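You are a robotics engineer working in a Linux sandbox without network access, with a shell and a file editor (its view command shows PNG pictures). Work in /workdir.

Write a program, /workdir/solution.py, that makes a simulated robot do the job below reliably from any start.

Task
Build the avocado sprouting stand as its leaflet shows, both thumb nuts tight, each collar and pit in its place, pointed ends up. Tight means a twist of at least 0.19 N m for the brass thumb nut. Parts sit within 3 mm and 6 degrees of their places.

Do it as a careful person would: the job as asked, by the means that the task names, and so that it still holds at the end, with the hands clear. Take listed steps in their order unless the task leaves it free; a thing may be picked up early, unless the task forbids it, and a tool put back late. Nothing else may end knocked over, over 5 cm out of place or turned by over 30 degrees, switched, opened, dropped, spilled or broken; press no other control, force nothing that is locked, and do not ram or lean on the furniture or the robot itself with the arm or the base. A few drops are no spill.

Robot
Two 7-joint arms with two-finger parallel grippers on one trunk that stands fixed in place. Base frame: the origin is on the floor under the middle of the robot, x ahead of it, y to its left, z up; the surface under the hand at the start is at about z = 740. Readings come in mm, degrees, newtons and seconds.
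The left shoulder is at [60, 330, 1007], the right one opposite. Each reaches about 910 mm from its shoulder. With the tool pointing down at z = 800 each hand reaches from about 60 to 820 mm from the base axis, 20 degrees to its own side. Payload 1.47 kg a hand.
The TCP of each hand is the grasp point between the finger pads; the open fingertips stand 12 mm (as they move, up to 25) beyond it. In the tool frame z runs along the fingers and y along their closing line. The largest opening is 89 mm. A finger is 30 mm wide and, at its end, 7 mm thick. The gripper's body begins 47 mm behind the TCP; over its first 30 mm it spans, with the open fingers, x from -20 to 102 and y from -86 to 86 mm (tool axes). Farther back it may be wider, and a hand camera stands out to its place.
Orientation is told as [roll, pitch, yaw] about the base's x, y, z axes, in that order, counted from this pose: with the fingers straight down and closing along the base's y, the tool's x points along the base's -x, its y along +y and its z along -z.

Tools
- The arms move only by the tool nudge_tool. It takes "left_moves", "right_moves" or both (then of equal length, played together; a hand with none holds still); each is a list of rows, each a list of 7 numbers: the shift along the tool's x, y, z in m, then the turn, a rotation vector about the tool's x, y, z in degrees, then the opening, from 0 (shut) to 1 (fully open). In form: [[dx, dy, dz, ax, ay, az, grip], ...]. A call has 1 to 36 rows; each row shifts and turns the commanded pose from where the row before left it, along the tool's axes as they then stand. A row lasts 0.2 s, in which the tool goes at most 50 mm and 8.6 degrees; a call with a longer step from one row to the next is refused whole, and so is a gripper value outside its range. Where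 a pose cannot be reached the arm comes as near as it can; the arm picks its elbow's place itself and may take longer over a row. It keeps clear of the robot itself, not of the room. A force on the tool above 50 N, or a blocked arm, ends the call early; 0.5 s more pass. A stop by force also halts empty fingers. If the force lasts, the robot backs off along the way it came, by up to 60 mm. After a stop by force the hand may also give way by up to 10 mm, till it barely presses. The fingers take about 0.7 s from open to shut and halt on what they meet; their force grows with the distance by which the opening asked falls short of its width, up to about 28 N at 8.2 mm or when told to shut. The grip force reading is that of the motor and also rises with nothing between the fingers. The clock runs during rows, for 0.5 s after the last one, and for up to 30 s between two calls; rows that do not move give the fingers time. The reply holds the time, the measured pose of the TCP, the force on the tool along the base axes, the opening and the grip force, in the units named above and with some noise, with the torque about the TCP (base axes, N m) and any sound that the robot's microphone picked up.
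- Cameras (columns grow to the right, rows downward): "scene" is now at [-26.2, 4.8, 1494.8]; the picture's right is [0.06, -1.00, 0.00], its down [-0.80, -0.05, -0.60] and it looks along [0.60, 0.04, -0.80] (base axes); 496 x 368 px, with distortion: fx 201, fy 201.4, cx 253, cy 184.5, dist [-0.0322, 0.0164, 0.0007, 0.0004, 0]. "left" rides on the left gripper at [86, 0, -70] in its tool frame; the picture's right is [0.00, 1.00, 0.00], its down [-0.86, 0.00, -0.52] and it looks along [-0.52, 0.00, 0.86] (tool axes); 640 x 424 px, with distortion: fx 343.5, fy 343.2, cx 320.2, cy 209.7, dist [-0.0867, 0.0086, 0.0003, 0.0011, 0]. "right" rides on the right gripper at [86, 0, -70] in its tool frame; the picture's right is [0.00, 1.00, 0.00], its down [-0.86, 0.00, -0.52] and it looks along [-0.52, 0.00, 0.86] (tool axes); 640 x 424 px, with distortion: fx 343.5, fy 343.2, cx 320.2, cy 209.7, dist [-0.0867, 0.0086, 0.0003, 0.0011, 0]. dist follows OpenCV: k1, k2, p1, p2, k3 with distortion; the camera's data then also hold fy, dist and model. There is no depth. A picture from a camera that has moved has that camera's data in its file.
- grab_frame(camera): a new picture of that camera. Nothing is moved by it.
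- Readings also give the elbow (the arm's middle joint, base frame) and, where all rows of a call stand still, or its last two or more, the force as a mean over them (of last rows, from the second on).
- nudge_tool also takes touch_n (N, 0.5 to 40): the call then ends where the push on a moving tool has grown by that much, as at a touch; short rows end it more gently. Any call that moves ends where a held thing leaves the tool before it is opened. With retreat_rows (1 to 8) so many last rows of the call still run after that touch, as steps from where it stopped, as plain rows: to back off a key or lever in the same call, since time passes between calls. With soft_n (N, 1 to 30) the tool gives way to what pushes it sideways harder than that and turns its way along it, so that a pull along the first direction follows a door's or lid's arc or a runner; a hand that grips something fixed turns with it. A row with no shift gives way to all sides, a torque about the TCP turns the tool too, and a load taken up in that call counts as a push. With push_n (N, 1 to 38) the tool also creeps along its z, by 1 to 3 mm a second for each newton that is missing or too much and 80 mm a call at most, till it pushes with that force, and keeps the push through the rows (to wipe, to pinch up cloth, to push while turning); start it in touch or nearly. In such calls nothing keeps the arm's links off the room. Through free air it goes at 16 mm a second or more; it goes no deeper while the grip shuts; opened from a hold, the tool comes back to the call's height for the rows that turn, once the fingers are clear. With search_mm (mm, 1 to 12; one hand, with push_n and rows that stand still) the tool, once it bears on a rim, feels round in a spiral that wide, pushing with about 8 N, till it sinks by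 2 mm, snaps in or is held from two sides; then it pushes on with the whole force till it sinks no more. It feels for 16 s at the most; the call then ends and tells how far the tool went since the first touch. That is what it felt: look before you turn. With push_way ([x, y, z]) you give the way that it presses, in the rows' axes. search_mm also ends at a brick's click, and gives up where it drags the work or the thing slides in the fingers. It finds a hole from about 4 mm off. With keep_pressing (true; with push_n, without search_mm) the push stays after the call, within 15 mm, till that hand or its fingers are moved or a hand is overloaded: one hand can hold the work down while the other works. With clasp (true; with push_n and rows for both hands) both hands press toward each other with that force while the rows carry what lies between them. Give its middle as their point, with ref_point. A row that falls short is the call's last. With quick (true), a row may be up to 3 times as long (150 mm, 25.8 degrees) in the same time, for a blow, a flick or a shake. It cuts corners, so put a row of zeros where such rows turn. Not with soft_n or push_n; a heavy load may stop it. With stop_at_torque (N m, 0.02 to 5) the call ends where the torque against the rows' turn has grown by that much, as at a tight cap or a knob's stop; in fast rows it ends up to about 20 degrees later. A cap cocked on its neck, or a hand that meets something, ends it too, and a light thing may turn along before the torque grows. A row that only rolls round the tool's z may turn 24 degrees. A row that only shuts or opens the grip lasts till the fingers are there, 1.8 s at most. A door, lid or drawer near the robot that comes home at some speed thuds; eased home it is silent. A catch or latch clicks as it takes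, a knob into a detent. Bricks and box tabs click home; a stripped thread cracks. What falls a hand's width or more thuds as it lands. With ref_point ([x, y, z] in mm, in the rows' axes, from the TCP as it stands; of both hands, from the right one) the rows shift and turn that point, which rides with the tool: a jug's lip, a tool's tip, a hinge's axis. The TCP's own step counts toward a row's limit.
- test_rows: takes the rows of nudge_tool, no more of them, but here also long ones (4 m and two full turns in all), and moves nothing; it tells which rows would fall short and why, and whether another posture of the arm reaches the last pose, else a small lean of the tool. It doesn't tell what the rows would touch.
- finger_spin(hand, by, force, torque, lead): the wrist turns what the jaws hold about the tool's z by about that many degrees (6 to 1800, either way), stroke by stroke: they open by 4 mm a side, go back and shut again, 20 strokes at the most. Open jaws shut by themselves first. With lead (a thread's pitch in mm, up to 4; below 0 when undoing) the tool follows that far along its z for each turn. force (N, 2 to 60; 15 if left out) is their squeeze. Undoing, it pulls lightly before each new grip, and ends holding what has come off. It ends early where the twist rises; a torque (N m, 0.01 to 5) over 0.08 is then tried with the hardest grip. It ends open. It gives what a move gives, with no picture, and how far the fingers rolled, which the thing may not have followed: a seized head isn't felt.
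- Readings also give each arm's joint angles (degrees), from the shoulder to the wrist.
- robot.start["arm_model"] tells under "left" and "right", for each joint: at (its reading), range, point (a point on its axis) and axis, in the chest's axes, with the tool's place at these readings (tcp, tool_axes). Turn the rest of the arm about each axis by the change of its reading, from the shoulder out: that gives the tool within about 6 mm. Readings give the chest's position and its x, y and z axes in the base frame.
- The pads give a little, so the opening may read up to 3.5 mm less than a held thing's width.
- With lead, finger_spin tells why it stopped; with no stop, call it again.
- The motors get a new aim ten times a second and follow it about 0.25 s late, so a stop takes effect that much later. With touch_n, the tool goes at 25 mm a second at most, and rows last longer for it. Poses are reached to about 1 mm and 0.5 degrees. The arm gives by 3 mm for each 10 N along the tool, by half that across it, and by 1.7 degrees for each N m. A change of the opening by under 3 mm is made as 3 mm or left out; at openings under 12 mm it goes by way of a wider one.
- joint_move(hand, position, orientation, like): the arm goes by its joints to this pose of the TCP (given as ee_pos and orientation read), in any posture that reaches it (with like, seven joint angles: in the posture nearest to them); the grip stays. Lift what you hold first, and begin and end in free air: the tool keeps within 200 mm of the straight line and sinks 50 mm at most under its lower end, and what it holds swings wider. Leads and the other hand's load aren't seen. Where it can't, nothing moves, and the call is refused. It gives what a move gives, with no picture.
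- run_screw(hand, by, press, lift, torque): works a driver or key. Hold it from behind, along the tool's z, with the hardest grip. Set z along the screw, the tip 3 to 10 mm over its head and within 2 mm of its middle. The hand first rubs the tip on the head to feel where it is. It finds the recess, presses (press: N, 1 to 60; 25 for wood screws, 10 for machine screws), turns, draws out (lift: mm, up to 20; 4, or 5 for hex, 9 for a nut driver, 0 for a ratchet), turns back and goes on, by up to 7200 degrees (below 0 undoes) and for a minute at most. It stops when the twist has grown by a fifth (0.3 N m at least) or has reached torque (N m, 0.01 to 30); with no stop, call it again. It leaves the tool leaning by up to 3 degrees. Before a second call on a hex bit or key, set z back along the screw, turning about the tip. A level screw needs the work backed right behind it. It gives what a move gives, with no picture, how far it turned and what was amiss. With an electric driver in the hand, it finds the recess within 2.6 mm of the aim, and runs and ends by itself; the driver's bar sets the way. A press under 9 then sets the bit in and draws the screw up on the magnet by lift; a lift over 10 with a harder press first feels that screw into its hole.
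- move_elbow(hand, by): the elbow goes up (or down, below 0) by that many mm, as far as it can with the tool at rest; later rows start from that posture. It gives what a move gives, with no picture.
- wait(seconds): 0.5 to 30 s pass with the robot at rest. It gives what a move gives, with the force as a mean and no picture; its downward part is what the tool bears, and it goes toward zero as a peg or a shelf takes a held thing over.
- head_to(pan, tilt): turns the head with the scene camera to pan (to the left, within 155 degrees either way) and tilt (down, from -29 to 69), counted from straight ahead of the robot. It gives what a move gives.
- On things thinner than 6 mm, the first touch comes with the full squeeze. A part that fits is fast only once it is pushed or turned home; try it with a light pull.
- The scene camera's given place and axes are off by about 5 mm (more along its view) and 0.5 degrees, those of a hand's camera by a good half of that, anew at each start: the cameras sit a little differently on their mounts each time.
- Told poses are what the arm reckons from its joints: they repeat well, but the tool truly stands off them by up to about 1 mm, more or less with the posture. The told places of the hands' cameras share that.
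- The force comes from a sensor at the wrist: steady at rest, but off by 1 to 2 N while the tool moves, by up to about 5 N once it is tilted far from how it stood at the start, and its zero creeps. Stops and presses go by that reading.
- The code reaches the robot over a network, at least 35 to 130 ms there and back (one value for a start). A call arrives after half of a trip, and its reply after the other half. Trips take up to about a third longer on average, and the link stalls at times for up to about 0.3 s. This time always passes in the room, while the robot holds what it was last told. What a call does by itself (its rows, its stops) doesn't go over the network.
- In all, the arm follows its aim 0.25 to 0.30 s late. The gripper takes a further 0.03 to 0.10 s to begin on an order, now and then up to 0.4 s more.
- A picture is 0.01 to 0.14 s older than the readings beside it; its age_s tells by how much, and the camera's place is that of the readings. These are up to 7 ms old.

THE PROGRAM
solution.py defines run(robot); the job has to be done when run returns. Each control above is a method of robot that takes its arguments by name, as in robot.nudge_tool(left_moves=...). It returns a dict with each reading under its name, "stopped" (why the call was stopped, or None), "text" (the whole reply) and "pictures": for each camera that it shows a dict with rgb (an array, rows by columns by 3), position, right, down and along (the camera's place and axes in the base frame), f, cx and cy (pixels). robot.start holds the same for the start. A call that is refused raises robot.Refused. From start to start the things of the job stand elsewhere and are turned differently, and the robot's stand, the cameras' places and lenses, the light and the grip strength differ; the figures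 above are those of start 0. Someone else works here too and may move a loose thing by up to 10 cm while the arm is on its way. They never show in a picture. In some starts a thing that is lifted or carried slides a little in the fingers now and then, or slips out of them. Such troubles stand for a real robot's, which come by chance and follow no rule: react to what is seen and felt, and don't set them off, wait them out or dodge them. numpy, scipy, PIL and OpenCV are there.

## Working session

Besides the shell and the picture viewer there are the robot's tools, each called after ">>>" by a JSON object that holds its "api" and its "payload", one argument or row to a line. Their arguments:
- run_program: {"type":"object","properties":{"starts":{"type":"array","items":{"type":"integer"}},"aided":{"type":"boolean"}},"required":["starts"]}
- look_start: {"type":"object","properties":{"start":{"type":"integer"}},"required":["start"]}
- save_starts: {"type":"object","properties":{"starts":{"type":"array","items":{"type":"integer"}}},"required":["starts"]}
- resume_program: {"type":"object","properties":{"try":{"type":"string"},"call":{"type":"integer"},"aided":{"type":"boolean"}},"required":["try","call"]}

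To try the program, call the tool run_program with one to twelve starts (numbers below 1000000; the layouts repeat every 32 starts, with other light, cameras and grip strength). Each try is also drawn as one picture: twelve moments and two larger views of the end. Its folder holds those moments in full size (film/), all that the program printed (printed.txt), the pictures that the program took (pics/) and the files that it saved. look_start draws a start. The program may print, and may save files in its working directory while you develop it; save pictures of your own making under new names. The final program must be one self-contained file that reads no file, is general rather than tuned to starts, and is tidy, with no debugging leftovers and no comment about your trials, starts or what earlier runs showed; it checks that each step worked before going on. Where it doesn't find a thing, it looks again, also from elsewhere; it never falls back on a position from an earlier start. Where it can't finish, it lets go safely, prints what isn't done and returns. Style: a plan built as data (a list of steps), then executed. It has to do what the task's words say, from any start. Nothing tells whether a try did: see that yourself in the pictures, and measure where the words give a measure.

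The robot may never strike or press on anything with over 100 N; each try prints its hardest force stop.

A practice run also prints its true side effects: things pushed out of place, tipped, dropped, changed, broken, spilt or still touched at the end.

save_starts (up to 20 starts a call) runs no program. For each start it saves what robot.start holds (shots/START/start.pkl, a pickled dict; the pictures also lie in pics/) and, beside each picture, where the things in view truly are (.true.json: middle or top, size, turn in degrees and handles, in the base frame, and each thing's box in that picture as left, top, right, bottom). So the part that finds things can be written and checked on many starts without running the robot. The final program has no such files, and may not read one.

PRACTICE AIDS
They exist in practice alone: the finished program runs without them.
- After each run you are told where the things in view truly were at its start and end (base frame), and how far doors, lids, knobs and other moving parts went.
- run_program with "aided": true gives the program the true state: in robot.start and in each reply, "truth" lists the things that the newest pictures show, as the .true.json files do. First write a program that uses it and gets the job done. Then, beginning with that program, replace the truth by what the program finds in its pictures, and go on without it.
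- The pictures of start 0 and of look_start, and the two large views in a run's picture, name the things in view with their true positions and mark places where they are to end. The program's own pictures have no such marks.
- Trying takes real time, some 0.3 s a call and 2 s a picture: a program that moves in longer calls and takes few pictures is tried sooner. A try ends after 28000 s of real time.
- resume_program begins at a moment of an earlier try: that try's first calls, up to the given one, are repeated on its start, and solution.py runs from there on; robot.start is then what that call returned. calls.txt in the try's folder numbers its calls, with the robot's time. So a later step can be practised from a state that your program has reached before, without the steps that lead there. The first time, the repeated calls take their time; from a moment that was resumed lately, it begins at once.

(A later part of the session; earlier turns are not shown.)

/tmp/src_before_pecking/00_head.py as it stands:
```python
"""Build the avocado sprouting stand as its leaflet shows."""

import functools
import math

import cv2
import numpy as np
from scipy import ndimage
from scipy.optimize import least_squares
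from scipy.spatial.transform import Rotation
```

>>> {"api": "run_program", "payload": {
  "starts": [140,158,131,155,141,135],
  "aided": true
}}

```text
start 140: the program ran to its end; ended at 1177 s after 471 calls; force stops 0; side effects: none; picture: runs/019_start140/film.png
truly, at the start (base frame, mm): sprouting stand base middle [682.0, 60.0, 751.0], turned -79.0 degrees; stand post middle [501.0, 264.0, 791.0], turned -103.0 degrees; stand post middle [489.0, 210.0, 791.0], turned -103.0 degrees; vase rail middle [437.0, 7.0, 759.0], turned 155.0 degrees; glass vase middle [408.0, 190.0, 790.0], turned -101.0 degrees; white pit collar middle [657.0, -335.0, 749.0], turned -6.0 degrees; bare avocado pit middle [736.0, -300.0, 809.0], turned -88.0 degrees; glass vase middle [638.0, 379.0, 790.0], turned -149.0 degrees; teal pit collar middle [437.0, -267.0, 749.0], turned 41.0 degrees; sprouted avocado pit middle [738.0, -360.0, 807.0], turned -88.0 degrees; glass vase middle [734.0, 259.0, 790.0], turned -25.0 degrees; yellow pit collar middle [408.0, 64.0, 749.0], turned -58.0 degrees; leafy avocado pit middle [609.0, -202.0, 755.0], turned 1.0 degrees; bamboo stake middle [740.0, -395.0, 852.0], turned -88.0 degrees; brass thumb nut middle [380.0, 270.0, 748.0], turned 30.0 degrees; brass thumb nut middle [461.0, 333.0, 748.0], turned 92.0 degrees
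truly, at the end (base frame, mm): sprouting stand base middle [681.0, 60.0, 751.0], turned -80.0 degrees; stand post middle [657.0, 188.0, 793.0], turned -172.0 degrees; stand post middle [705.0, -68.0, 793.0], turned -82.0 degrees; vase rail middle [681.0, 61.0, 824.0], turned -79.0 degrees; glass vase middle [668.0, 137.0, 806.0], turned -135.0 degrees; white pit collar middle [668.0, 137.0, 857.0], turned 34.0 degrees; bare avocado pit middle [668.0, 137.0, 874.0], turned -107.0 degrees; glass vase middle [682.0, 60.0, 806.0], turned 177.0 degrees; teal pit collar middle [681.0, 61.0, 857.0], turned 67.0 degrees; sprouted avocado pit middle [681.0, 61.0, 871.0], turned 43.0 degrees; glass vase middle [695.0, -16.0, 806.0], turned -59.0 degrees; yellow pit collar middle [695.0, -17.0, 857.0], turned -47.0 degrees; leafy avocado pit middle [696.0, -14.0, 893.0], turned 64.0 degrees; bamboo stake middle [709.0, 25.0, 846.0], turned -122.0 degrees; brass thumb nut middle [705.0, -68.0, 837.0], turned -36.0 degrees; brass thumb nut middle [657.0, 188.0, 837.0], turned 56.0 degrees
The stand is built.

start 158: the program ran to its end; ended at 1784 s after 816 calls; force stops 0; side effects: none; picture: runs/019_start158/film.png
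truly, at the start (base frame, mm): sprouting stand base middle [716.0, 125.0, 751.0], turned -97.0 degrees; stand post middle [406.0, 289.0, 791.0], turned -78.0 degrees; stand post middle [418.0, 234.0, 791.0], turned -78.0 degrees; vase rail middle [432.0, -111.0, 754.0], turned -101.0 degrees; glass vase middle [514.0, 434.0, 790.0], turned 16.0 degrees; white pit collar middle [848.0, -221.0, 749.0], turned -119.0 degrees; bare avocado pit middle [748.0, -202.0, 809.0], turned -88.0 degrees; glass vase middle [589.0, 469.0, 790.0], turned 89.0 degrees; teal pit collar middle [496.0, -264.0, 749.0], turned 6.0 degrees; sprouted avocado pit middle [750.0, -262.0, 807.0], turned -88.0 degrees; glass vase middle [700.0, 331.0, 790.0], turned -164.0 degrees; yellow pit collar middle [562.0, -169.0, 749.0], turned 81.0 degrees; leafy avocado pit middle [637.0, -85.0, 755.0], turned 168.0 degrees; bamboo stake middle [751.0, -297.0, 852.0], turned -88.0 degrees; brass thumb nut middle [589.0, 182.0, 748.0], turned 1.0 degrees; brass thumb nut middle [620.0, 346.0, 748.0], turned 25.0 degrees
truly, at the end (base frame, mm): sprouting stand base middle [681.0, 104.0, 751.0], turned -97.0 degrees; stand post middle [665.0, -25.0, 793.0], turned -100.0 degrees; stand post middle [697.0, 233.0, 793.0], turned -10.0 degrees; vase rail middle [681.0, 105.0, 824.0], turned -97.0 degrees; glass vase middle [691.0, 181.0, 806.0], turned -66.0 degrees; white pit collar middle [690.0, 181.0, 857.0], turned -96.0 degrees; bare avocado pit middle [690.0, 181.0, 874.0], turned -3.0 degrees; glass vase middle [681.0, 104.0, 806.0], turned 23.0 degrees; teal pit collar middle [681.0, 105.0, 857.0], turned 15.0 degrees; sprouted avocado pit middle [681.0, 105.0, 871.0], turned -35.0 degrees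; glass vase middle [672.0, 27.0, 806.0], turned 129.0 degrees; yellow pit collar middle [671.0, 27.0, 857.0], turned 104.0 degrees; leafy avocado pit middle [671.0, 29.0, 893.0], turned 89.0 degrees; bamboo stake middle [703.0, 60.0, 861.0], turned -86.0 degrees; brass thumb nut middle [665.0, -25.0, 837.0], turned 111.0 degrees; brass thumb nut middle [697.0, 233.0, 837.0], turned -29.0 degrees
truly, parts that move: brown carton left bottom flap turns from 90 (shut) to 0 (open) degrees: 0 at the start, 0 to 0 on the way, 0 at the end; brown carton left wall turns from 90 (shut) to 0 (open) degrees: 2 at the start, 2 to 2 on the way, 2 at the end; brown carton front bottom flap turns from 90 (shut) to 0 (open) degrees: 0 at the start, 0 to 0 on the way, 0 at the end
Stopped because the left hand did not get to its pose (out of reach). Not done: the stake, the last check.

start 131: the program ran to its end; ended at 1432 s after 605 calls; force stops 0; side effects: none; picture: runs/019_start131/film.png
truly, at the start (base frame, mm): sprouting stand base middle [646.0, 90.0, 751.0], turned -90.0 degrees; stand post middle [543.0, 379.0, 791.0], turned -90.0 degrees; stand post middle [544.0, 323.0, 791.0], turned -90.0 degrees; vase rail middle [479.0, 47.0, 759.0], turned 103.0 degrees; glass vase middle [676.0, 319.0, 790.0], turned 26.0 degrees; white pit collar middle [610.0, -276.0, 749.0], turned 22.0 degrees; bare avocado pit middle [714.0, -165.0, 809.0], turned -82.0 degrees; glass vase middle [751.0, 291.0, 790.0], turned -86.0 degrees; teal pit collar middle [629.0, -187.0, 749.0], turned 179.0 degrees; sprouted avocado pit middle [723.0, -224.0, 807.0], turned -82.0 degrees; glass vase middle [752.0, 417.0, 790.0], turned -106.0 degrees; yellow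 pit collar middle [490.0, -159.0, 749.0], turned -57.0 degrees; leafy avocado pit middle [728.0, 155.0, 764.0], turned 69.0 degrees; bamboo stake middle [728.0, -259.0, 852.0], turned -82.0 degrees; brass thumb nut middle [373.0, 402.0, 748.0], turned 57.0 degrees; brass thumb nut middle [351.0, 293.0, 748.0], turned 144.0 degrees
truly, at the end (base frame, mm): sprouting stand base middle [645.0, 89.0, 751.0], turned -91.0 degrees; stand post middle [647.0, 219.0, 793.0], turned 177.0 degrees; stand post middle [643.0, -40.0, 793.0], turned -93.0 degrees; vase rail middle [645.0, 90.0, 824.0], turned -91.0 degrees; glass vase middle [647.0, 168.0, 806.0], turned -35.0 degrees; white pit collar middle [646.0, 168.0, 857.0], turned 64.0 degrees; bare avocado pit middle [646.0, 169.0, 874.0], turned -174.0 degrees; glass vase middle [645.0, 90.0, 806.0], turned -131.0 degrees; teal pit collar middle [645.0, 91.0, 857.0], turned -154.0 degrees; sprouted avocado pit middle [645.0, 91.0, 871.0], turned 111.0 degrees; glass vase middle [645.0, 11.0, 806.0], turned -167.0 degrees; yellow pit collar middle [645.0, 11.0, 857.0], turned -58.0 degrees; leafy avocado pit middle [646.0, 12.0, 893.0], turned 38.0 degrees; bamboo stake middle [665.0, 50.0, 846.0], turned -102.0 degrees; brass thumb nut middle [643.0, -40.0, 837.0], turned 9.0 degrees; brass thumb nut middle [647.0, 219.0, 837.0], turned 177.0 degrees
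truly, parts that move: brown carton left bottom flap turns from 90 (shut) to 0 (open) degrees: 0 at the start, 0 to 0 on the way, 0 at the end; brown carton left wall turns from 90 (shut) to 0 (open) degrees: 2 at the start, 2 to 2 on the way, 2 at the end; brown carton front bottom flap turns from 90 (shut) to 0 (open) degrees: 0 at the start, 0 to 0 on the way, 0 at the end
The stand is built.

start 155: the program ran to its end; ended at 1661 s after 720 calls; force stops 0; side effects: none; picture: runs/019_start155/film.png
truly, at the start (base frame, mm): sprouting stand base middle [646.0, 90.0, 751.0], turned -90.0 degrees; stand post middle [625.0, 399.0, 791.0], turned -93.0 degrees; stand post middle [623.0, 343.0, 791.0], turned -93.0 degrees; vase rail middle [401.0, 29.0, 749.0], turned -117.0 degrees; glass vase middle [753.0, 346.0, 790.0], turned 104.0 degrees; white pit collar middle [742.0, -15.0, 749.0], turned 17.0 degrees; bare avocado pit middle [741.0, -185.0, 809.0], turned -90.0 degrees; glass vase middle [743.0, 72.0, 790.0], turned -25.0 degrees; teal pit collar middle [549.0, -162.0, 749.0], turned -167.0 degrees; sprouted avocado pit middle [741.0, -245.0, 807.0], turned -90.0 degrees; glass vase middle [729.0, 185.0, 790.0], turned 6.0 degrees; yellow pit collar middle [458.0, -215.0, 749.0], turned 165.0 degrees; leafy avocado pit middle [621.0, -228.0, 757.0], turned -161.0 degrees; bamboo stake middle [741.0, -280.0, 852.0], turned -90.0 degrees; brass thumb nut middle [531.0, 292.0, 748.0], turned -92.0 degrees; brass thumb nut middle [609.0, 271.0, 748.0], turned 108.0 degrees
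truly, at the end (base frame, mm): sprouting stand base middle [645.0, 90.0, 751.0], turned -90.0 degrees; stand post middle [644.0, 220.0, 793.0], turned 178.0 degrees; stand post middle [646.0, -40.0, 793.0], turned -93.0 degrees; vase rail middle [645.0, 90.0, 824.0], turned -90.0 degrees; glass vase middle [645.0, 90.0, 806.0], turned 59.0 degrees; white pit collar middle [646.0, 168.0, 857.0], turned 17.0 degrees; bare avocado pit middle [646.0, 168.0, 874.0], turned 31.0 degrees; glass vase middle [645.0, 12.0, 806.0], turned -68.0 degrees; teal pit collar middle [645.0, 89.0, 857.0], turned -166.0 degrees; sprouted avocado pit middle [645.0, 89.0, 871.0], turned -92.0 degrees; glass vase middle [646.0, 168.0, 806.0], turned -39.0 degrees; yellow pit collar middle [645.0, 12.0, 857.0], turned -169.0 degrees; leafy avocado pit middle [644.0, 13.0, 893.0], turned 124.0 degrees; bamboo stake middle [667.0, 51.0, 846.0], turned -120.0 degrees; brass thumb nut middle [644.0, 220.0, 837.0], turned -122.0 degrees; brass thumb nut middle [646.0, -40.0, 837.0], turned -42.0 degrees
truly, parts that move: brown carton left bottom flap turns from 90 (shut) to 0 (open) degrees: 0 at the start, 0 to 0 on the way, 0 at the end; brown carton left wall turns from 90 (shut) to 0 (open) degrees: 2 at the start, 2 to 2 on the way, 2 at the end
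The stand is built.

start 141: the program ran to its end; ended at 1883 s after 775 calls; force stops 0; side effects: sprouter holder tipped; picture: runs/019_start141/film.png
truly, at the start (base frame, mm): sprouting stand base middle [659.0, 6.0, 751.0], turned -83.0 degrees; stand post middle [495.0, 239.0, 791.0], turned -82.0 degrees; stand post middle [503.0, 183.0, 791.0], turned -82.0 degrees; vase rail middle [392.0, 118.0, 744.0], turned -91.0 degrees; glass vase middle [746.0, 318.0, 790.0], turned 169.0 degrees; white pit collar middle [621.0, -242.0, 749.0], turned -108.0 degrees; bare avocado pit middle [733.0, -265.0, 809.0], turned -91.0 degrees; glass vase middle [681.0, 210.0, 790.0], turned 2.0 degrees; teal pit collar middle [813.0, -309.0, 749.0], turned 9.0 degrees; sprouted avocado pit middle [732.0, -325.0, 807.0], turned -91.0 degrees; glass vase middle [673.0, 387.0, 790.0], turned -159.0 degrees; yellow pit collar middle [525.0, -229.0, 749.0], turned -158.0 degrees; leafy avocado pit middle [740.0, -57.0, 755.0], turned 173.0 degrees; bamboo stake middle [731.0, -360.0, 852.0], turned -91.0 degrees; brass thumb nut middle [654.0, 264.0, 748.0], turned -100.0 degrees; brass thumb nut middle [555.0, 271.0, 748.0], turned 86.0 degrees
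truly, at the end (base frame, mm): sprouting stand base middle [619.0, 7.0, 751.0], turned -83.0 degrees; stand post middle [635.0, -122.0, 793.0], turned -85.0 degrees; stand post middle [602.0, 136.0, 793.0], turned 5.0 degrees; vase rail middle [619.0, 7.0, 824.0], turned -83.0 degrees; glass vase middle [628.0, -70.0, 806.0], turned 131.0 degrees; white pit collar middle [609.0, 85.0, 857.0], turned -86.0 degrees; bare avocado pit middle [975.0, -353.0, 757.0], turned -170.0 degrees; glass vase middle [619.0, 7.0, 806.0], turned -21.0 degrees; teal pit collar middle [619.0, 7.0, 857.0], turned 35.0 degrees; sprouted avocado pit middle [902.0, -440.0, 754.0], turned -50.0 degrees; glass vase middle [609.0, 84.0, 806.0], turned 148.0 degrees; yellow pit collar middle [629.0, -69.0, 857.0], turned -117.0 degrees; leafy avocado pit middle [740.0, -57.0, 755.0], turned 173.0 degrees; bamboo stake middle [816.0, -362.0, 762.0], turned -85.0 degrees; brass thumb nut middle [635.0, -122.0, 837.0], turned 60.0 degrees; brass thumb nut middle [602.0, 136.0, 837.0], turned 64.0 degrees
truly, parts that move: brown carton left bottom flap turns from 90 (shut) to 0 (open) degrees: 0 at the start, 0 to 0 on the way, 0 at the end; brown carton left wall turns from 90 (shut) to 0 (open) degrees: 2 at the start, 2 to 2 on the way, 2 at the end; brown carton left top flap turns from 90 (shut) to 0 (open) degrees: 0 at the start, 0 to 0 on the way, 0 at the end
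Stopped because no hand can get at the part. Not done: the bare pit, again, the sprouted pit, again, the leafy pit, again, the stake, the last check.

start 135: the program ran to its end; ended at 1290 s after 550 calls; force stops 0; side effects: none; picture: runs/019_start135/film.png
truly, at the start (base frame, mm): sprouting stand base middle [630.0, -124.0, 751.0], turned -90.0 degrees; stand post middle [483.0, 153.0, 791.0], turned -61.0 degrees; stand post middle [511.0, 104.0, 791.0], turned -61.0 degrees; vase rail middle [439.0, -265.0, 759.0], turned -76.0 degrees; glass vase middle [721.0, -132.0, 790.0], turned -54.0 degrees; white pit collar middle [526.0, -456.0, 749.0], turned 1.0 degrees; bare avocado pit middle [715.0, -392.0, 809.0], turned -100.0 degrees; glass vase middle [632.0, 194.0, 790.0], turned -179.0 degrees; teal pit collar middle [411.0, -205.0, 749.0], turned 172.0 degrees; sprouted avocado pit middle [706.0, -451.0, 807.0], turned -100.0 degrees; glass vase middle [680.0, 72.0, 790.0], turned -4.0 degrees; yellow pit collar middle [565.0, -335.0, 749.0], turned 145.0 degrees; leafy avocado pit middle [788.0, -446.0, 755.0], turned 10.0 degrees; bamboo stake middle [700.0, -486.0, 852.0], turned -100.0 degrees; brass thumb nut middle [589.0, 307.0, 748.0], turned -73.0 degrees; brass thumb nut middle [483.0, 262.0, 748.0], turned -96.0 degrees
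truly, at the end (base frame, mm): sprouting stand base middle [630.0, -124.0, 751.0], turned -89.0 degrees; stand post middle [631.0, -254.0, 793.0], turned -92.0 degrees; stand post middle [629.0, 5.0, 793.0], turned -2.0 degrees; vase rail middle [630.0, -124.0, 824.0], turned -89.0 degrees; glass vase middle [629.0, -125.0, 806.0], turned -38.0 degrees; white pit collar middle [629.0, -45.0, 857.0], turned 31.0 degrees; bare avocado pit middle [628.0, -49.0, 871.0], turned -28.0 degrees; glass vase middle [629.0, -46.0, 806.0], turned 136.0 degrees; teal pit collar middle [630.0, -125.0, 857.0], turned -156.0 degrees; sprouted avocado pit middle [706.0, -451.0, 807.0], turned -100.0 degrees; glass vase middle [631.0, -203.0, 806.0], turned 26.0 degrees; yellow pit collar middle [632.0, -202.0, 857.0], turned -169.0 degrees; leafy avocado pit middle [788.0, -446.0, 755.0], turned 10.0 degrees; bamboo stake middle [700.0, -487.0, 852.0], turned -100.0 degrees; brass thumb nut middle [631.0, -254.0, 837.0], turned -179.0 degrees; brass thumb nut middle [629.0, 5.0, 837.0], turned -125.0 degrees
Stopped because the stand is not where it was. Not done: again, the sprouted pit, again, the leafy pit, again, the stake, the last check.
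```

```bash
cd /workdir && ls && wc -l src/*
```

```text
dev
pics
runs
scenes
shots
solution.py
src
start0
tools_summ.py
    12 src/00_head.py
    39 src/05_sizes.py
   116 src/10_geometry.py
   254 src/20_picture.py
    46 src/25_colour.py
   198 src/30_models.py
    47 src/35_calibration.py
   232 src/40_finding.py
   172 src/50_hand.py
   215 src/60_scene.py
   339 src/70_planning.py
   194 src/75_looking.py
   316 src/80_building.py
    50 src/90_plan.py
  2230 total
```

```bash
cd /workdir && python dev/sum.py 019 | head -150
```

```text
== 019_start131 L3 step14 END t1432 cpu 104 pics 192 The stand is built. 
   pecks  
    0:relay leafy; 3:part is not where it was seen; 11:sits2; 11:part does not sit right; 11:sits2; 11:part does not sit right; 11:sits2; 11:part does not sit right; 12:sits2; 12:part does not sit right; 14:fingers did not close on part
    bare(-80,-0,874)t1 sprou(-2,-0,871)t1 leafy(77,2,893)t2 bambo(39,21,846)t0
== 019_start135 L7 step11 END t1290 cpu 128 pics 190 Stopped because the stand is not where it was. Not done: aga 
   pecks POST1 POST1 VASE3 VASE1 
    4:relay NUT; 11:sits2; 11:part does not sit right; 11:fingers did not close on part; 11:stand is not where it was; 11:stand is not where it was; 11:stand is not where it was; 11:stand is not where it was; 11:stand is not where it was; 11:stand is not where it was; 11:stand is not where it was
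    bare(-75,-1,871)t73 sprou(328,70,807)t0 leafy(325,152,755)t93 bambo(364,64,852)t0
== 019_start140 L12 step14 END t1177 cpu 67 pics 140 The stand is built. 
   pecks POST1 POST5 STAK1 
    3:sits1
    bare(-78,1,874)t2 sprou(-1,0,871)t4 leafy(75,2,893)t2 bambo(39,21,846)t1
== 019_start141 L13 step11 END t1883 cpu 272 pics 296 Stopped because no hand can get at the part. Not done: the b 
   pecks POST1 POST1 VASE2 
    0:relay BASE; 4:relay NUT; 9:relay STAKE; 9:fingers did not close on part; 9:hand met something on way down; 9:relay RACK; 9:part is not where it was seen; 9:relay RACK; 11:no hand can get at part; 11:part is nowhere in sight; 11:part is nowhere in sight; 11:part is nowhere in sight; 11:no hand can get at part; 11:no hand can get at part; 11:no hand can get at part; 11:no hand can get at part; 11:no hand can get at part; 11:no hand can get at part
    bare(401,309,757)t100 sprou(478,226,754)t125 leafy(78,112,755)t93 bambo(390,151,762)t93
== 019_start155 L27 step14 END t1660 cpu 119 pics 205 The stand is built. 
   pecks POST3 POST4 VASE3 VASE4 STAK2 
    8:relay white; 9:relay leafy; 11:sits2; 11:part does not sit right; 11:sits2; 11:part does not sit right; 11:sits2; 11:part does not sit right; 13:sits2; 13:part does not sit right; 13:fingers did not close on part; 13:part does not go into its place; 13:sits2; 13:part does not sit right
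    bare(-78,1,874)t4 sprou(1,-0,871)t2 leafy(77,-1,893)t3 bambo(39,22,846)t0
== 019_start158 L30 step14 END t1784 cpu 155 pics 268 Stopped because the left hand did not get to its pose (out o 
   pecks POST1 VASE4 
    0:relay BASE; 0:relay leafy; 8:relay white; 14:fingers did not close on part; 14:fingers did not close on part; 14:fingers did not close on part; 14:part slipped out of fingers; 14:part is not where it was seen; 14:fingers did not close on part; 14:left hand did not get to its pose ; 14:no hand can get at part; 14:left hand did not get to its pose ; 14:left hand did not get to its pose ; 14:left hand did not get to its pose 
    bare(-78,-0,874)t0 sprou(-1,-0,871)t3 leafy(76,-1,893)t0 bambo(41,27,861)t10
```

```bash
cd /workdir && cat src/00_head.py src/05_sizes.py src/10_geometry.py src/50_hand.py
```

```text
"""Build the avocado sprouting stand as its leaflet shows."""

import contextlib
import functools
import itertools
import math

import cv2
import numpy as np
from scipy import ndimage
from scipy.optimize import least_squares
from scipy.spatial.transform import Rotation
# ---------------------------------------------------------------- sizes (mm)
# Each part's frame stands at the middle of its foot, with z along its height.

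TABLE = 740.0
BASE_HEIGHT = 22.0
POST_X = 130.0
VASE_X = 78.0
STAKE_SPOT = (39.0, 21.0)
TENON = 15.0
POST_SHOULDER = 73.0
POST_HEIGHT = 92.0
RAIL_THICKNESS = 9.0
RAIL_Z = BASE_HEIGHT - TENON + POST_SHOULDER
RAIL_TOP = RAIL_Z + RAIL_THICKNESS
VASE_Z = 16.0
VASE_HEIGHT = 100.0
BORE = 23.75
SPIGOT = 8.0
COLLAR_HEIGHT = 18.0
COLLAR_Z = VASE_Z + VASE_HEIGHT - SPIGOT
PIT_Z = COLLAR_Z + 4.5
PIT_BELLY = 17.0
PIT_PROFILE = ((-0.4, 3), (0.7, 6.6), (2.9, 10.5), (6, 13.8), (10, 16.3), (14, 17.4), (17, 17.6), (21, 17.2), (26, 15.7),
               (31, 13.1), (36, 9.4), (40, 5.3), (42.7, 1.5))
STAKE_Z = 6.0
STAKE_LENGTH = 200.0
NUT_TORQUE = 0.25
THREAD = 6.0
PIT_DROP = 0.8
TURNING_ROOM = 10.0
SHOVE = 40.0
HOLDER_FLOOR = 5.0
RACK_SEATS = {"bare": (-10.0, 0.0, 48.0), "sprouted": (50.0, 0.0, 48.0), "stake": (86.0, 0.0, 12.0)}

FULL_OPENING = 88.8
ARM_SPAN = 648.9
WRIST_BACK = 246.8
WRIST_ASIDE = 76.0
CAMERA_SEAT = np.array([86.0, 0.0, -70.0])
# ---------------------------------------------------------------- geometry

TOOL_DOWN = np.diag([-1.0, 1.0, -1.0])
UP = np.array([0.0, 0.0, 1.0])


class Trouble(Exception):
    """A step did not work out."""


def unit(v):
    return v / np.maximum(np.linalg.norm(v, axis=-1, keepdims=True), 1e-9)


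def wrap(angle, period=360.0):
    return (angle + period / 2) % period - period / 2


def heading(v):
    return math.degrees(math.atan2(v[1], v[0]))


def compass(yaw):
    return np.array([math.cos(math.radians(yaw)), math.sin(math.radians(yaw)), 0.0])


def angle_between(a, b):
    return math.degrees(math.acos(np.clip(unit(a) @ unit(b), -1.0, 1.0)))


def rotation(vector):
    """The rotation matrix of a rotation vector in degrees."""
    return cv2.Rodrigues(np.radians(np.array(vector, float)))[0]


def rotation_vector(matrix):
    return Rotation.from_matrix(matrix).as_rotvec(degrees=True)


def swing(a, b):
    """The smallest rotation that takes direction a to direction b."""
    axis = np.cross(a, b)
    return rotation(unit(axis) * math.degrees(math.atan2(np.linalg.norm(axis), np.dot(a, b))))


def frame(position=(0, 0, 0), turn=None):
    pose = np.eye(4)
    pose[:3, 3] = position
    if turn is not None:
        pose[:3, :3] = turn
    return pose


def flat(x, y, z, yaw=0.0):
    return frame((x, y, z), rotation((0, 0, yaw)))


def offset(six):
    """A pose from a shift (mm) and a rotation vector (degrees)."""
    return frame(six[:3], rotation(six[3:]))


def as_six(pose):
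    return np.r_[pose[:3, 3], rotation_vector(pose[:3, :3])]


def inverse(pose):
    return frame(-pose[:3, :3].T @ pose[:3, 3], pose[:3, :3].T)


def moved(pose, points):
    return np.asarray(points, float) @ pose[:3, :3].T + pose[:3, 3]


def shifted(pose, by):
    return frame(pose[:3, 3] + by, pose[:3, :3])


def gap(a, b):
    """The level distance between two poses."""
    return float(np.linalg.norm(a[:2, 3] - b[:2, 3]))


def tilt(pose):
    return angle_between(pose[:3, 2], UP)


def tool_turn(yaw, pitch=0.0, roll=0.0):
    """A tool orientation. A positive pitch lifts the camera's side and aims the fingers that way."""
    return rotation((0, 0, yaw)) @ rotation((roll, pitch, 0)) @ TOOL_DOWN


def tool_angles(turn):
    """The yaw, pitch and roll that tool_turn takes."""
    yaw = heading((swing(turn[:, 2], -UP) @ turn @ TOOL_DOWN)[:, 0])
    roll, pitch, _ = rotation_vector(rotation((0, 0, -yaw)) @ turn @ TOOL_DOWN)
    return np.array([yaw, pitch, roll])


def ring(radius, z, centre=(0.0, 0.0), count=32):
    a = np.arange(count) * 2 * np.pi / count
    return np.c_[centre[0] + radius * np.cos(a), centre[1] + radius * np.sin(a), np.full(count, float(z))]


def rectangle(half_x, half_y, z, centre=(0.0, 0.0)):
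    return np.array([[centre[0] + i * half_x, centre[1] + j * half_y, z]
                     for i, j in ((1, -1), (1, 1), (-1, 1), (-1, -1))], float)


def lattice(xs, ys, zs, spacing=1e9):
    """Points over the surface of a box; by default its corners."""
    axes = [np.linspace(lo, hi, max(2, int(math.ceil(abs(hi - lo) / spacing)) + 1)) for lo, hi in (xs, ys, zs)]
    points = np.stack(np.meshgrid(*axes, indexing="ij"), -1)
    outer = np.ones(points.shape[:3], bool)
    outer[1:-1, 1:-1, 1:-1] = False
    return points[outer]
# ---------------------------------------------------------------- one arm


class Hand:
    """An arm with its gripper and camera."""

    def __init__(self, link, name, side):
        self.link, self.name, self.side = link, name, side
        self.shoulder = np.array([60.0, 330.0 * side, 1007.0])
        self.mount = np.zeros(9)
        self.rest = frame((412, 330 * side, 1046), tool_turn(180, 31))
        self.parking = frame((340, 470 * side, 1070), tool_turn(180 + 20 * side, 15))
        self.seats = []
        self.aim = self.pose
        self.asked = FULL_OPENING
        self.part = None
        self.hold = None
        self.first_sight = None
        self.origin = None
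        self.strained = False
        self.way_out = None

    def reading(self, name):
        return self.link.reply[f"{self.name}_{name}"]

    @property
    def told(self):
        turn = Rotation.from_euler("xyz", self.reading("orientation"), degrees=True).as_matrix()
        return frame(self.reading("ee_pos"), turn @ TOOL_DOWN)

    @property
    def pose(self):
        return shifted(self.told, self.mount[6:])

    @property
    def opening(self):
        return float(self.reading("gripper_width"))

    @property
    def force(self):
        return np.array(self.reading("ft_force"), float)

    @property
    def joints(self):
        return np.array(self.reading("joint angles"), float)

    def pad(self):
        """The middle between the pads in the tool's frame, with y across them and z as far down as may be."""
        down = unit(-self.pose[2, :3] * (1, 0, 1))
        return frame((0, 0, finger_reach(self.opening) - 10), np.array([np.cross((0, 1, 0), down), (0, 1, 0), down]).T)

    def cramped(self):
        """Whether the elbow has wandered so far that a joint may run out of travel."""
        return self.strained or bool((np.abs(self.joints[[0, 2, 4]]) > (100, 100, 60)).any())

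    def wrist(self, tool):
        flange = tool[:3, 3] - WRIST_BACK * tool[:3, 2]
        inward = unit((self.shoulder - flange) * (1, 1, 0))
        lean = tool[:3, 2] - UP
        return flange + WRIST_ASIDE * (inward - lean * (inward @ tool[:3, 2]) / max(1 - tool[2, 2], 0.1))

    def forearm(self, tool):
        """The wrist's pose, with x along the forearm as flat as that may lie."""
        wrist = self.wrist(tool)
        way = self.shoulder + 130 * UP - wrist
        return flat(*wrist, heading(way)) @ frame(turn=swing((1, 0, 0), (np.linalg.norm(way[:2]), 0, way[2])))

    def spare_reach(self, tool):
        return ARM_SPAN - float(np.linalg.norm(self.wrist(tool) - self.shoulder))

    def bearing(self, tool):
        return heading(tool[:3, 3] - WRIST_BACK * tool[:3, 2] - self.shoulder)

    def twist(self, tool):
        """About where the last joint stands at this pose; it ends near 175 degrees either way."""
        return wrap(tool_angles(tool[:3, :3])[0] - self.bearing(tool) - 180)

    def within_reach(self, tool, spare=8.0):
        """The pose, drawn toward the shoulder as far as the arm's length demands."""
        for _ in range(4):
            lack = spare - self.spare_reach(tool)
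            if lack <= 0.2:
                break
            tool = shifted(tool, 1.05 * lack * unit((self.shoulder - self.wrist(tool)) * (1, 1, 0)))
        return tool

    def clear_of_shoulder(self, tool):
        outward = (tool[:3, 3] - WRIST_BACK * tool[:3, 2] - self.shoulder) * (1, 1, 0)
        return shifted(tool, max(0.0, 240 - np.linalg.norm(outward)) * unit(outward))

    def leg(self, start, end, stride):
        """Like line, but drawn in wherever the wrist would swing out of the arm's reach."""
        spare = min(15.0, self.spare_reach(start), self.spare_reach(end))
        return [self.within_reach(pose, spare) for pose in self.line(start, end, stride)]

    def through(self, corners):
        legs = [self.leg(a, b, 42.0) for a, b in zip(corners, corners[1:]) if np.abs(a - b).max() > 1e-3]
        return sum(legs, []) or corners[-1:]

    def line(self, start, end, stride=45.0, count=None):
        """Poses from start to end, turning the way that the last joint allows."""
        a, b = tool_angles(start[:3, :3]), tool_angles(end[:3, :3])
        around = self.twist(end) - self.twist(start) + wrap(self.bearing(end) - self.bearing(start))
        b[0] = a[0] + (wrap(b[0] - a[0]) if abs(wrap(b[0] - a[0])) < 20 else around)
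        shift = end[:3, 3] - start[:3, 3]
        count = count or math.ceil(max(1, np.linalg.norm(shift) / stride, np.linalg.norm(b - a) / 8))
        return [frame(start[:3, 3] + shift * k, tool_turn(*(a + (b - a) * k))) for k in np.arange(1, count + 1) / count]

    def rows(self, path, start=None):
        rows, last = [], self.aim if start is None else start
        grip = float(np.clip(self.asked / FULL_OPENING, 0, 1))
        for pose in path:
            step = inverse(last) @ pose
            count = math.ceil(max(np.linalg.norm(step[:3, 3]) / 49, np.linalg.norm(rotation_vector(step[:3, :3])) / 8.5, 0.5))
            for k in range(1, count + 1):
                nearer = pose if k == count else last @ frame(step[:3, 3] / (count - k + 1),
                                                              rotation(rotation_vector(step[:3, :3]) / (count - k + 1)))
                piece = inverse(last) @ nearer
                rows.append([*map(float, piece[:3, 3] / 1000), *map(float, rotation_vector(piece[:3, :3])), grip])
                last, step = nearer, inverse(nearer) @ pose
        return rows

    def play(self, path, **options):
        """Send the tool through the poses. Gives why it was stopped, or None."""
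        rows = self.rows(path)
        for first in range(0, len(rows), 36):
            stopped = self.link.call("nudge_tool", **{f"{self.name}_moves": rows[first:first + 36]}, **options)["stopped"]
            if stopped:
                break
        way = unit((path[-1] - [self.aim, *path][-2])[:3, 3]) * bool(stopped)
        reached = shifted(path[-1], way * (way @ (self.pose - path[-1])[:3, 3]))
        miss = as_six(inverse(reached) @ self.pose)
        near = np.linalg.norm(miss[:3]) < 5 and np.linalg.norm(miss[3:]) < 2
        self.aim = reached @ offset(0.4 * miss) if near else self.pose
        return stopped

    def reset(self):
        """Go to the resting pose in a posture that leaves the wrist room to turn either way."""
        self.link.call("joint_move", hand=self.name, position=self.rest[:3, 3].tolist(), orientation=[0, 31, 180],
                       like=[0, -50, 0, 155, 0, 44, 0])
        self.aim, self.strained = self.pose, False

    def move(self, goal, stride=45.0, **options):
        return self.play(self.line(self.aim, goal, stride), **options)

    def set_opening(self, width):
        self.asked = float(np.clip(width, 0, FULL_OPENING))
        self.link.call("nudge_tool", **{f"{self.name}_moves": self.rows([self.aim] * 2)})

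    def picture(self):
        data = self.link.robot.grab_frame(camera=self.name)["pictures"][self.name]
        picture = Picture(data, self.mount, self.told, self.opening)
        self.seats.append(as_six(inverse(self.told) @ picture.told))
        picture.told_tool = picture.told @ inverse(offset(np.median(self.seats, 0)))
        if self.part:
            self.part.pose = picture.tool @ self.hold
        return picture


class Link:
    """The robot, with its latest readings."""

    def __init__(self, robot):
        self.robot = robot
        self.reply = robot.start

    def call(self, control, **arguments):
        try:
            self.reply = getattr(self.robot, control)(**arguments)
        except self.robot.Refused as refusal:
            raise Trouble(f"{control} was refused: {refusal}") from refusal
        return self.reply
```

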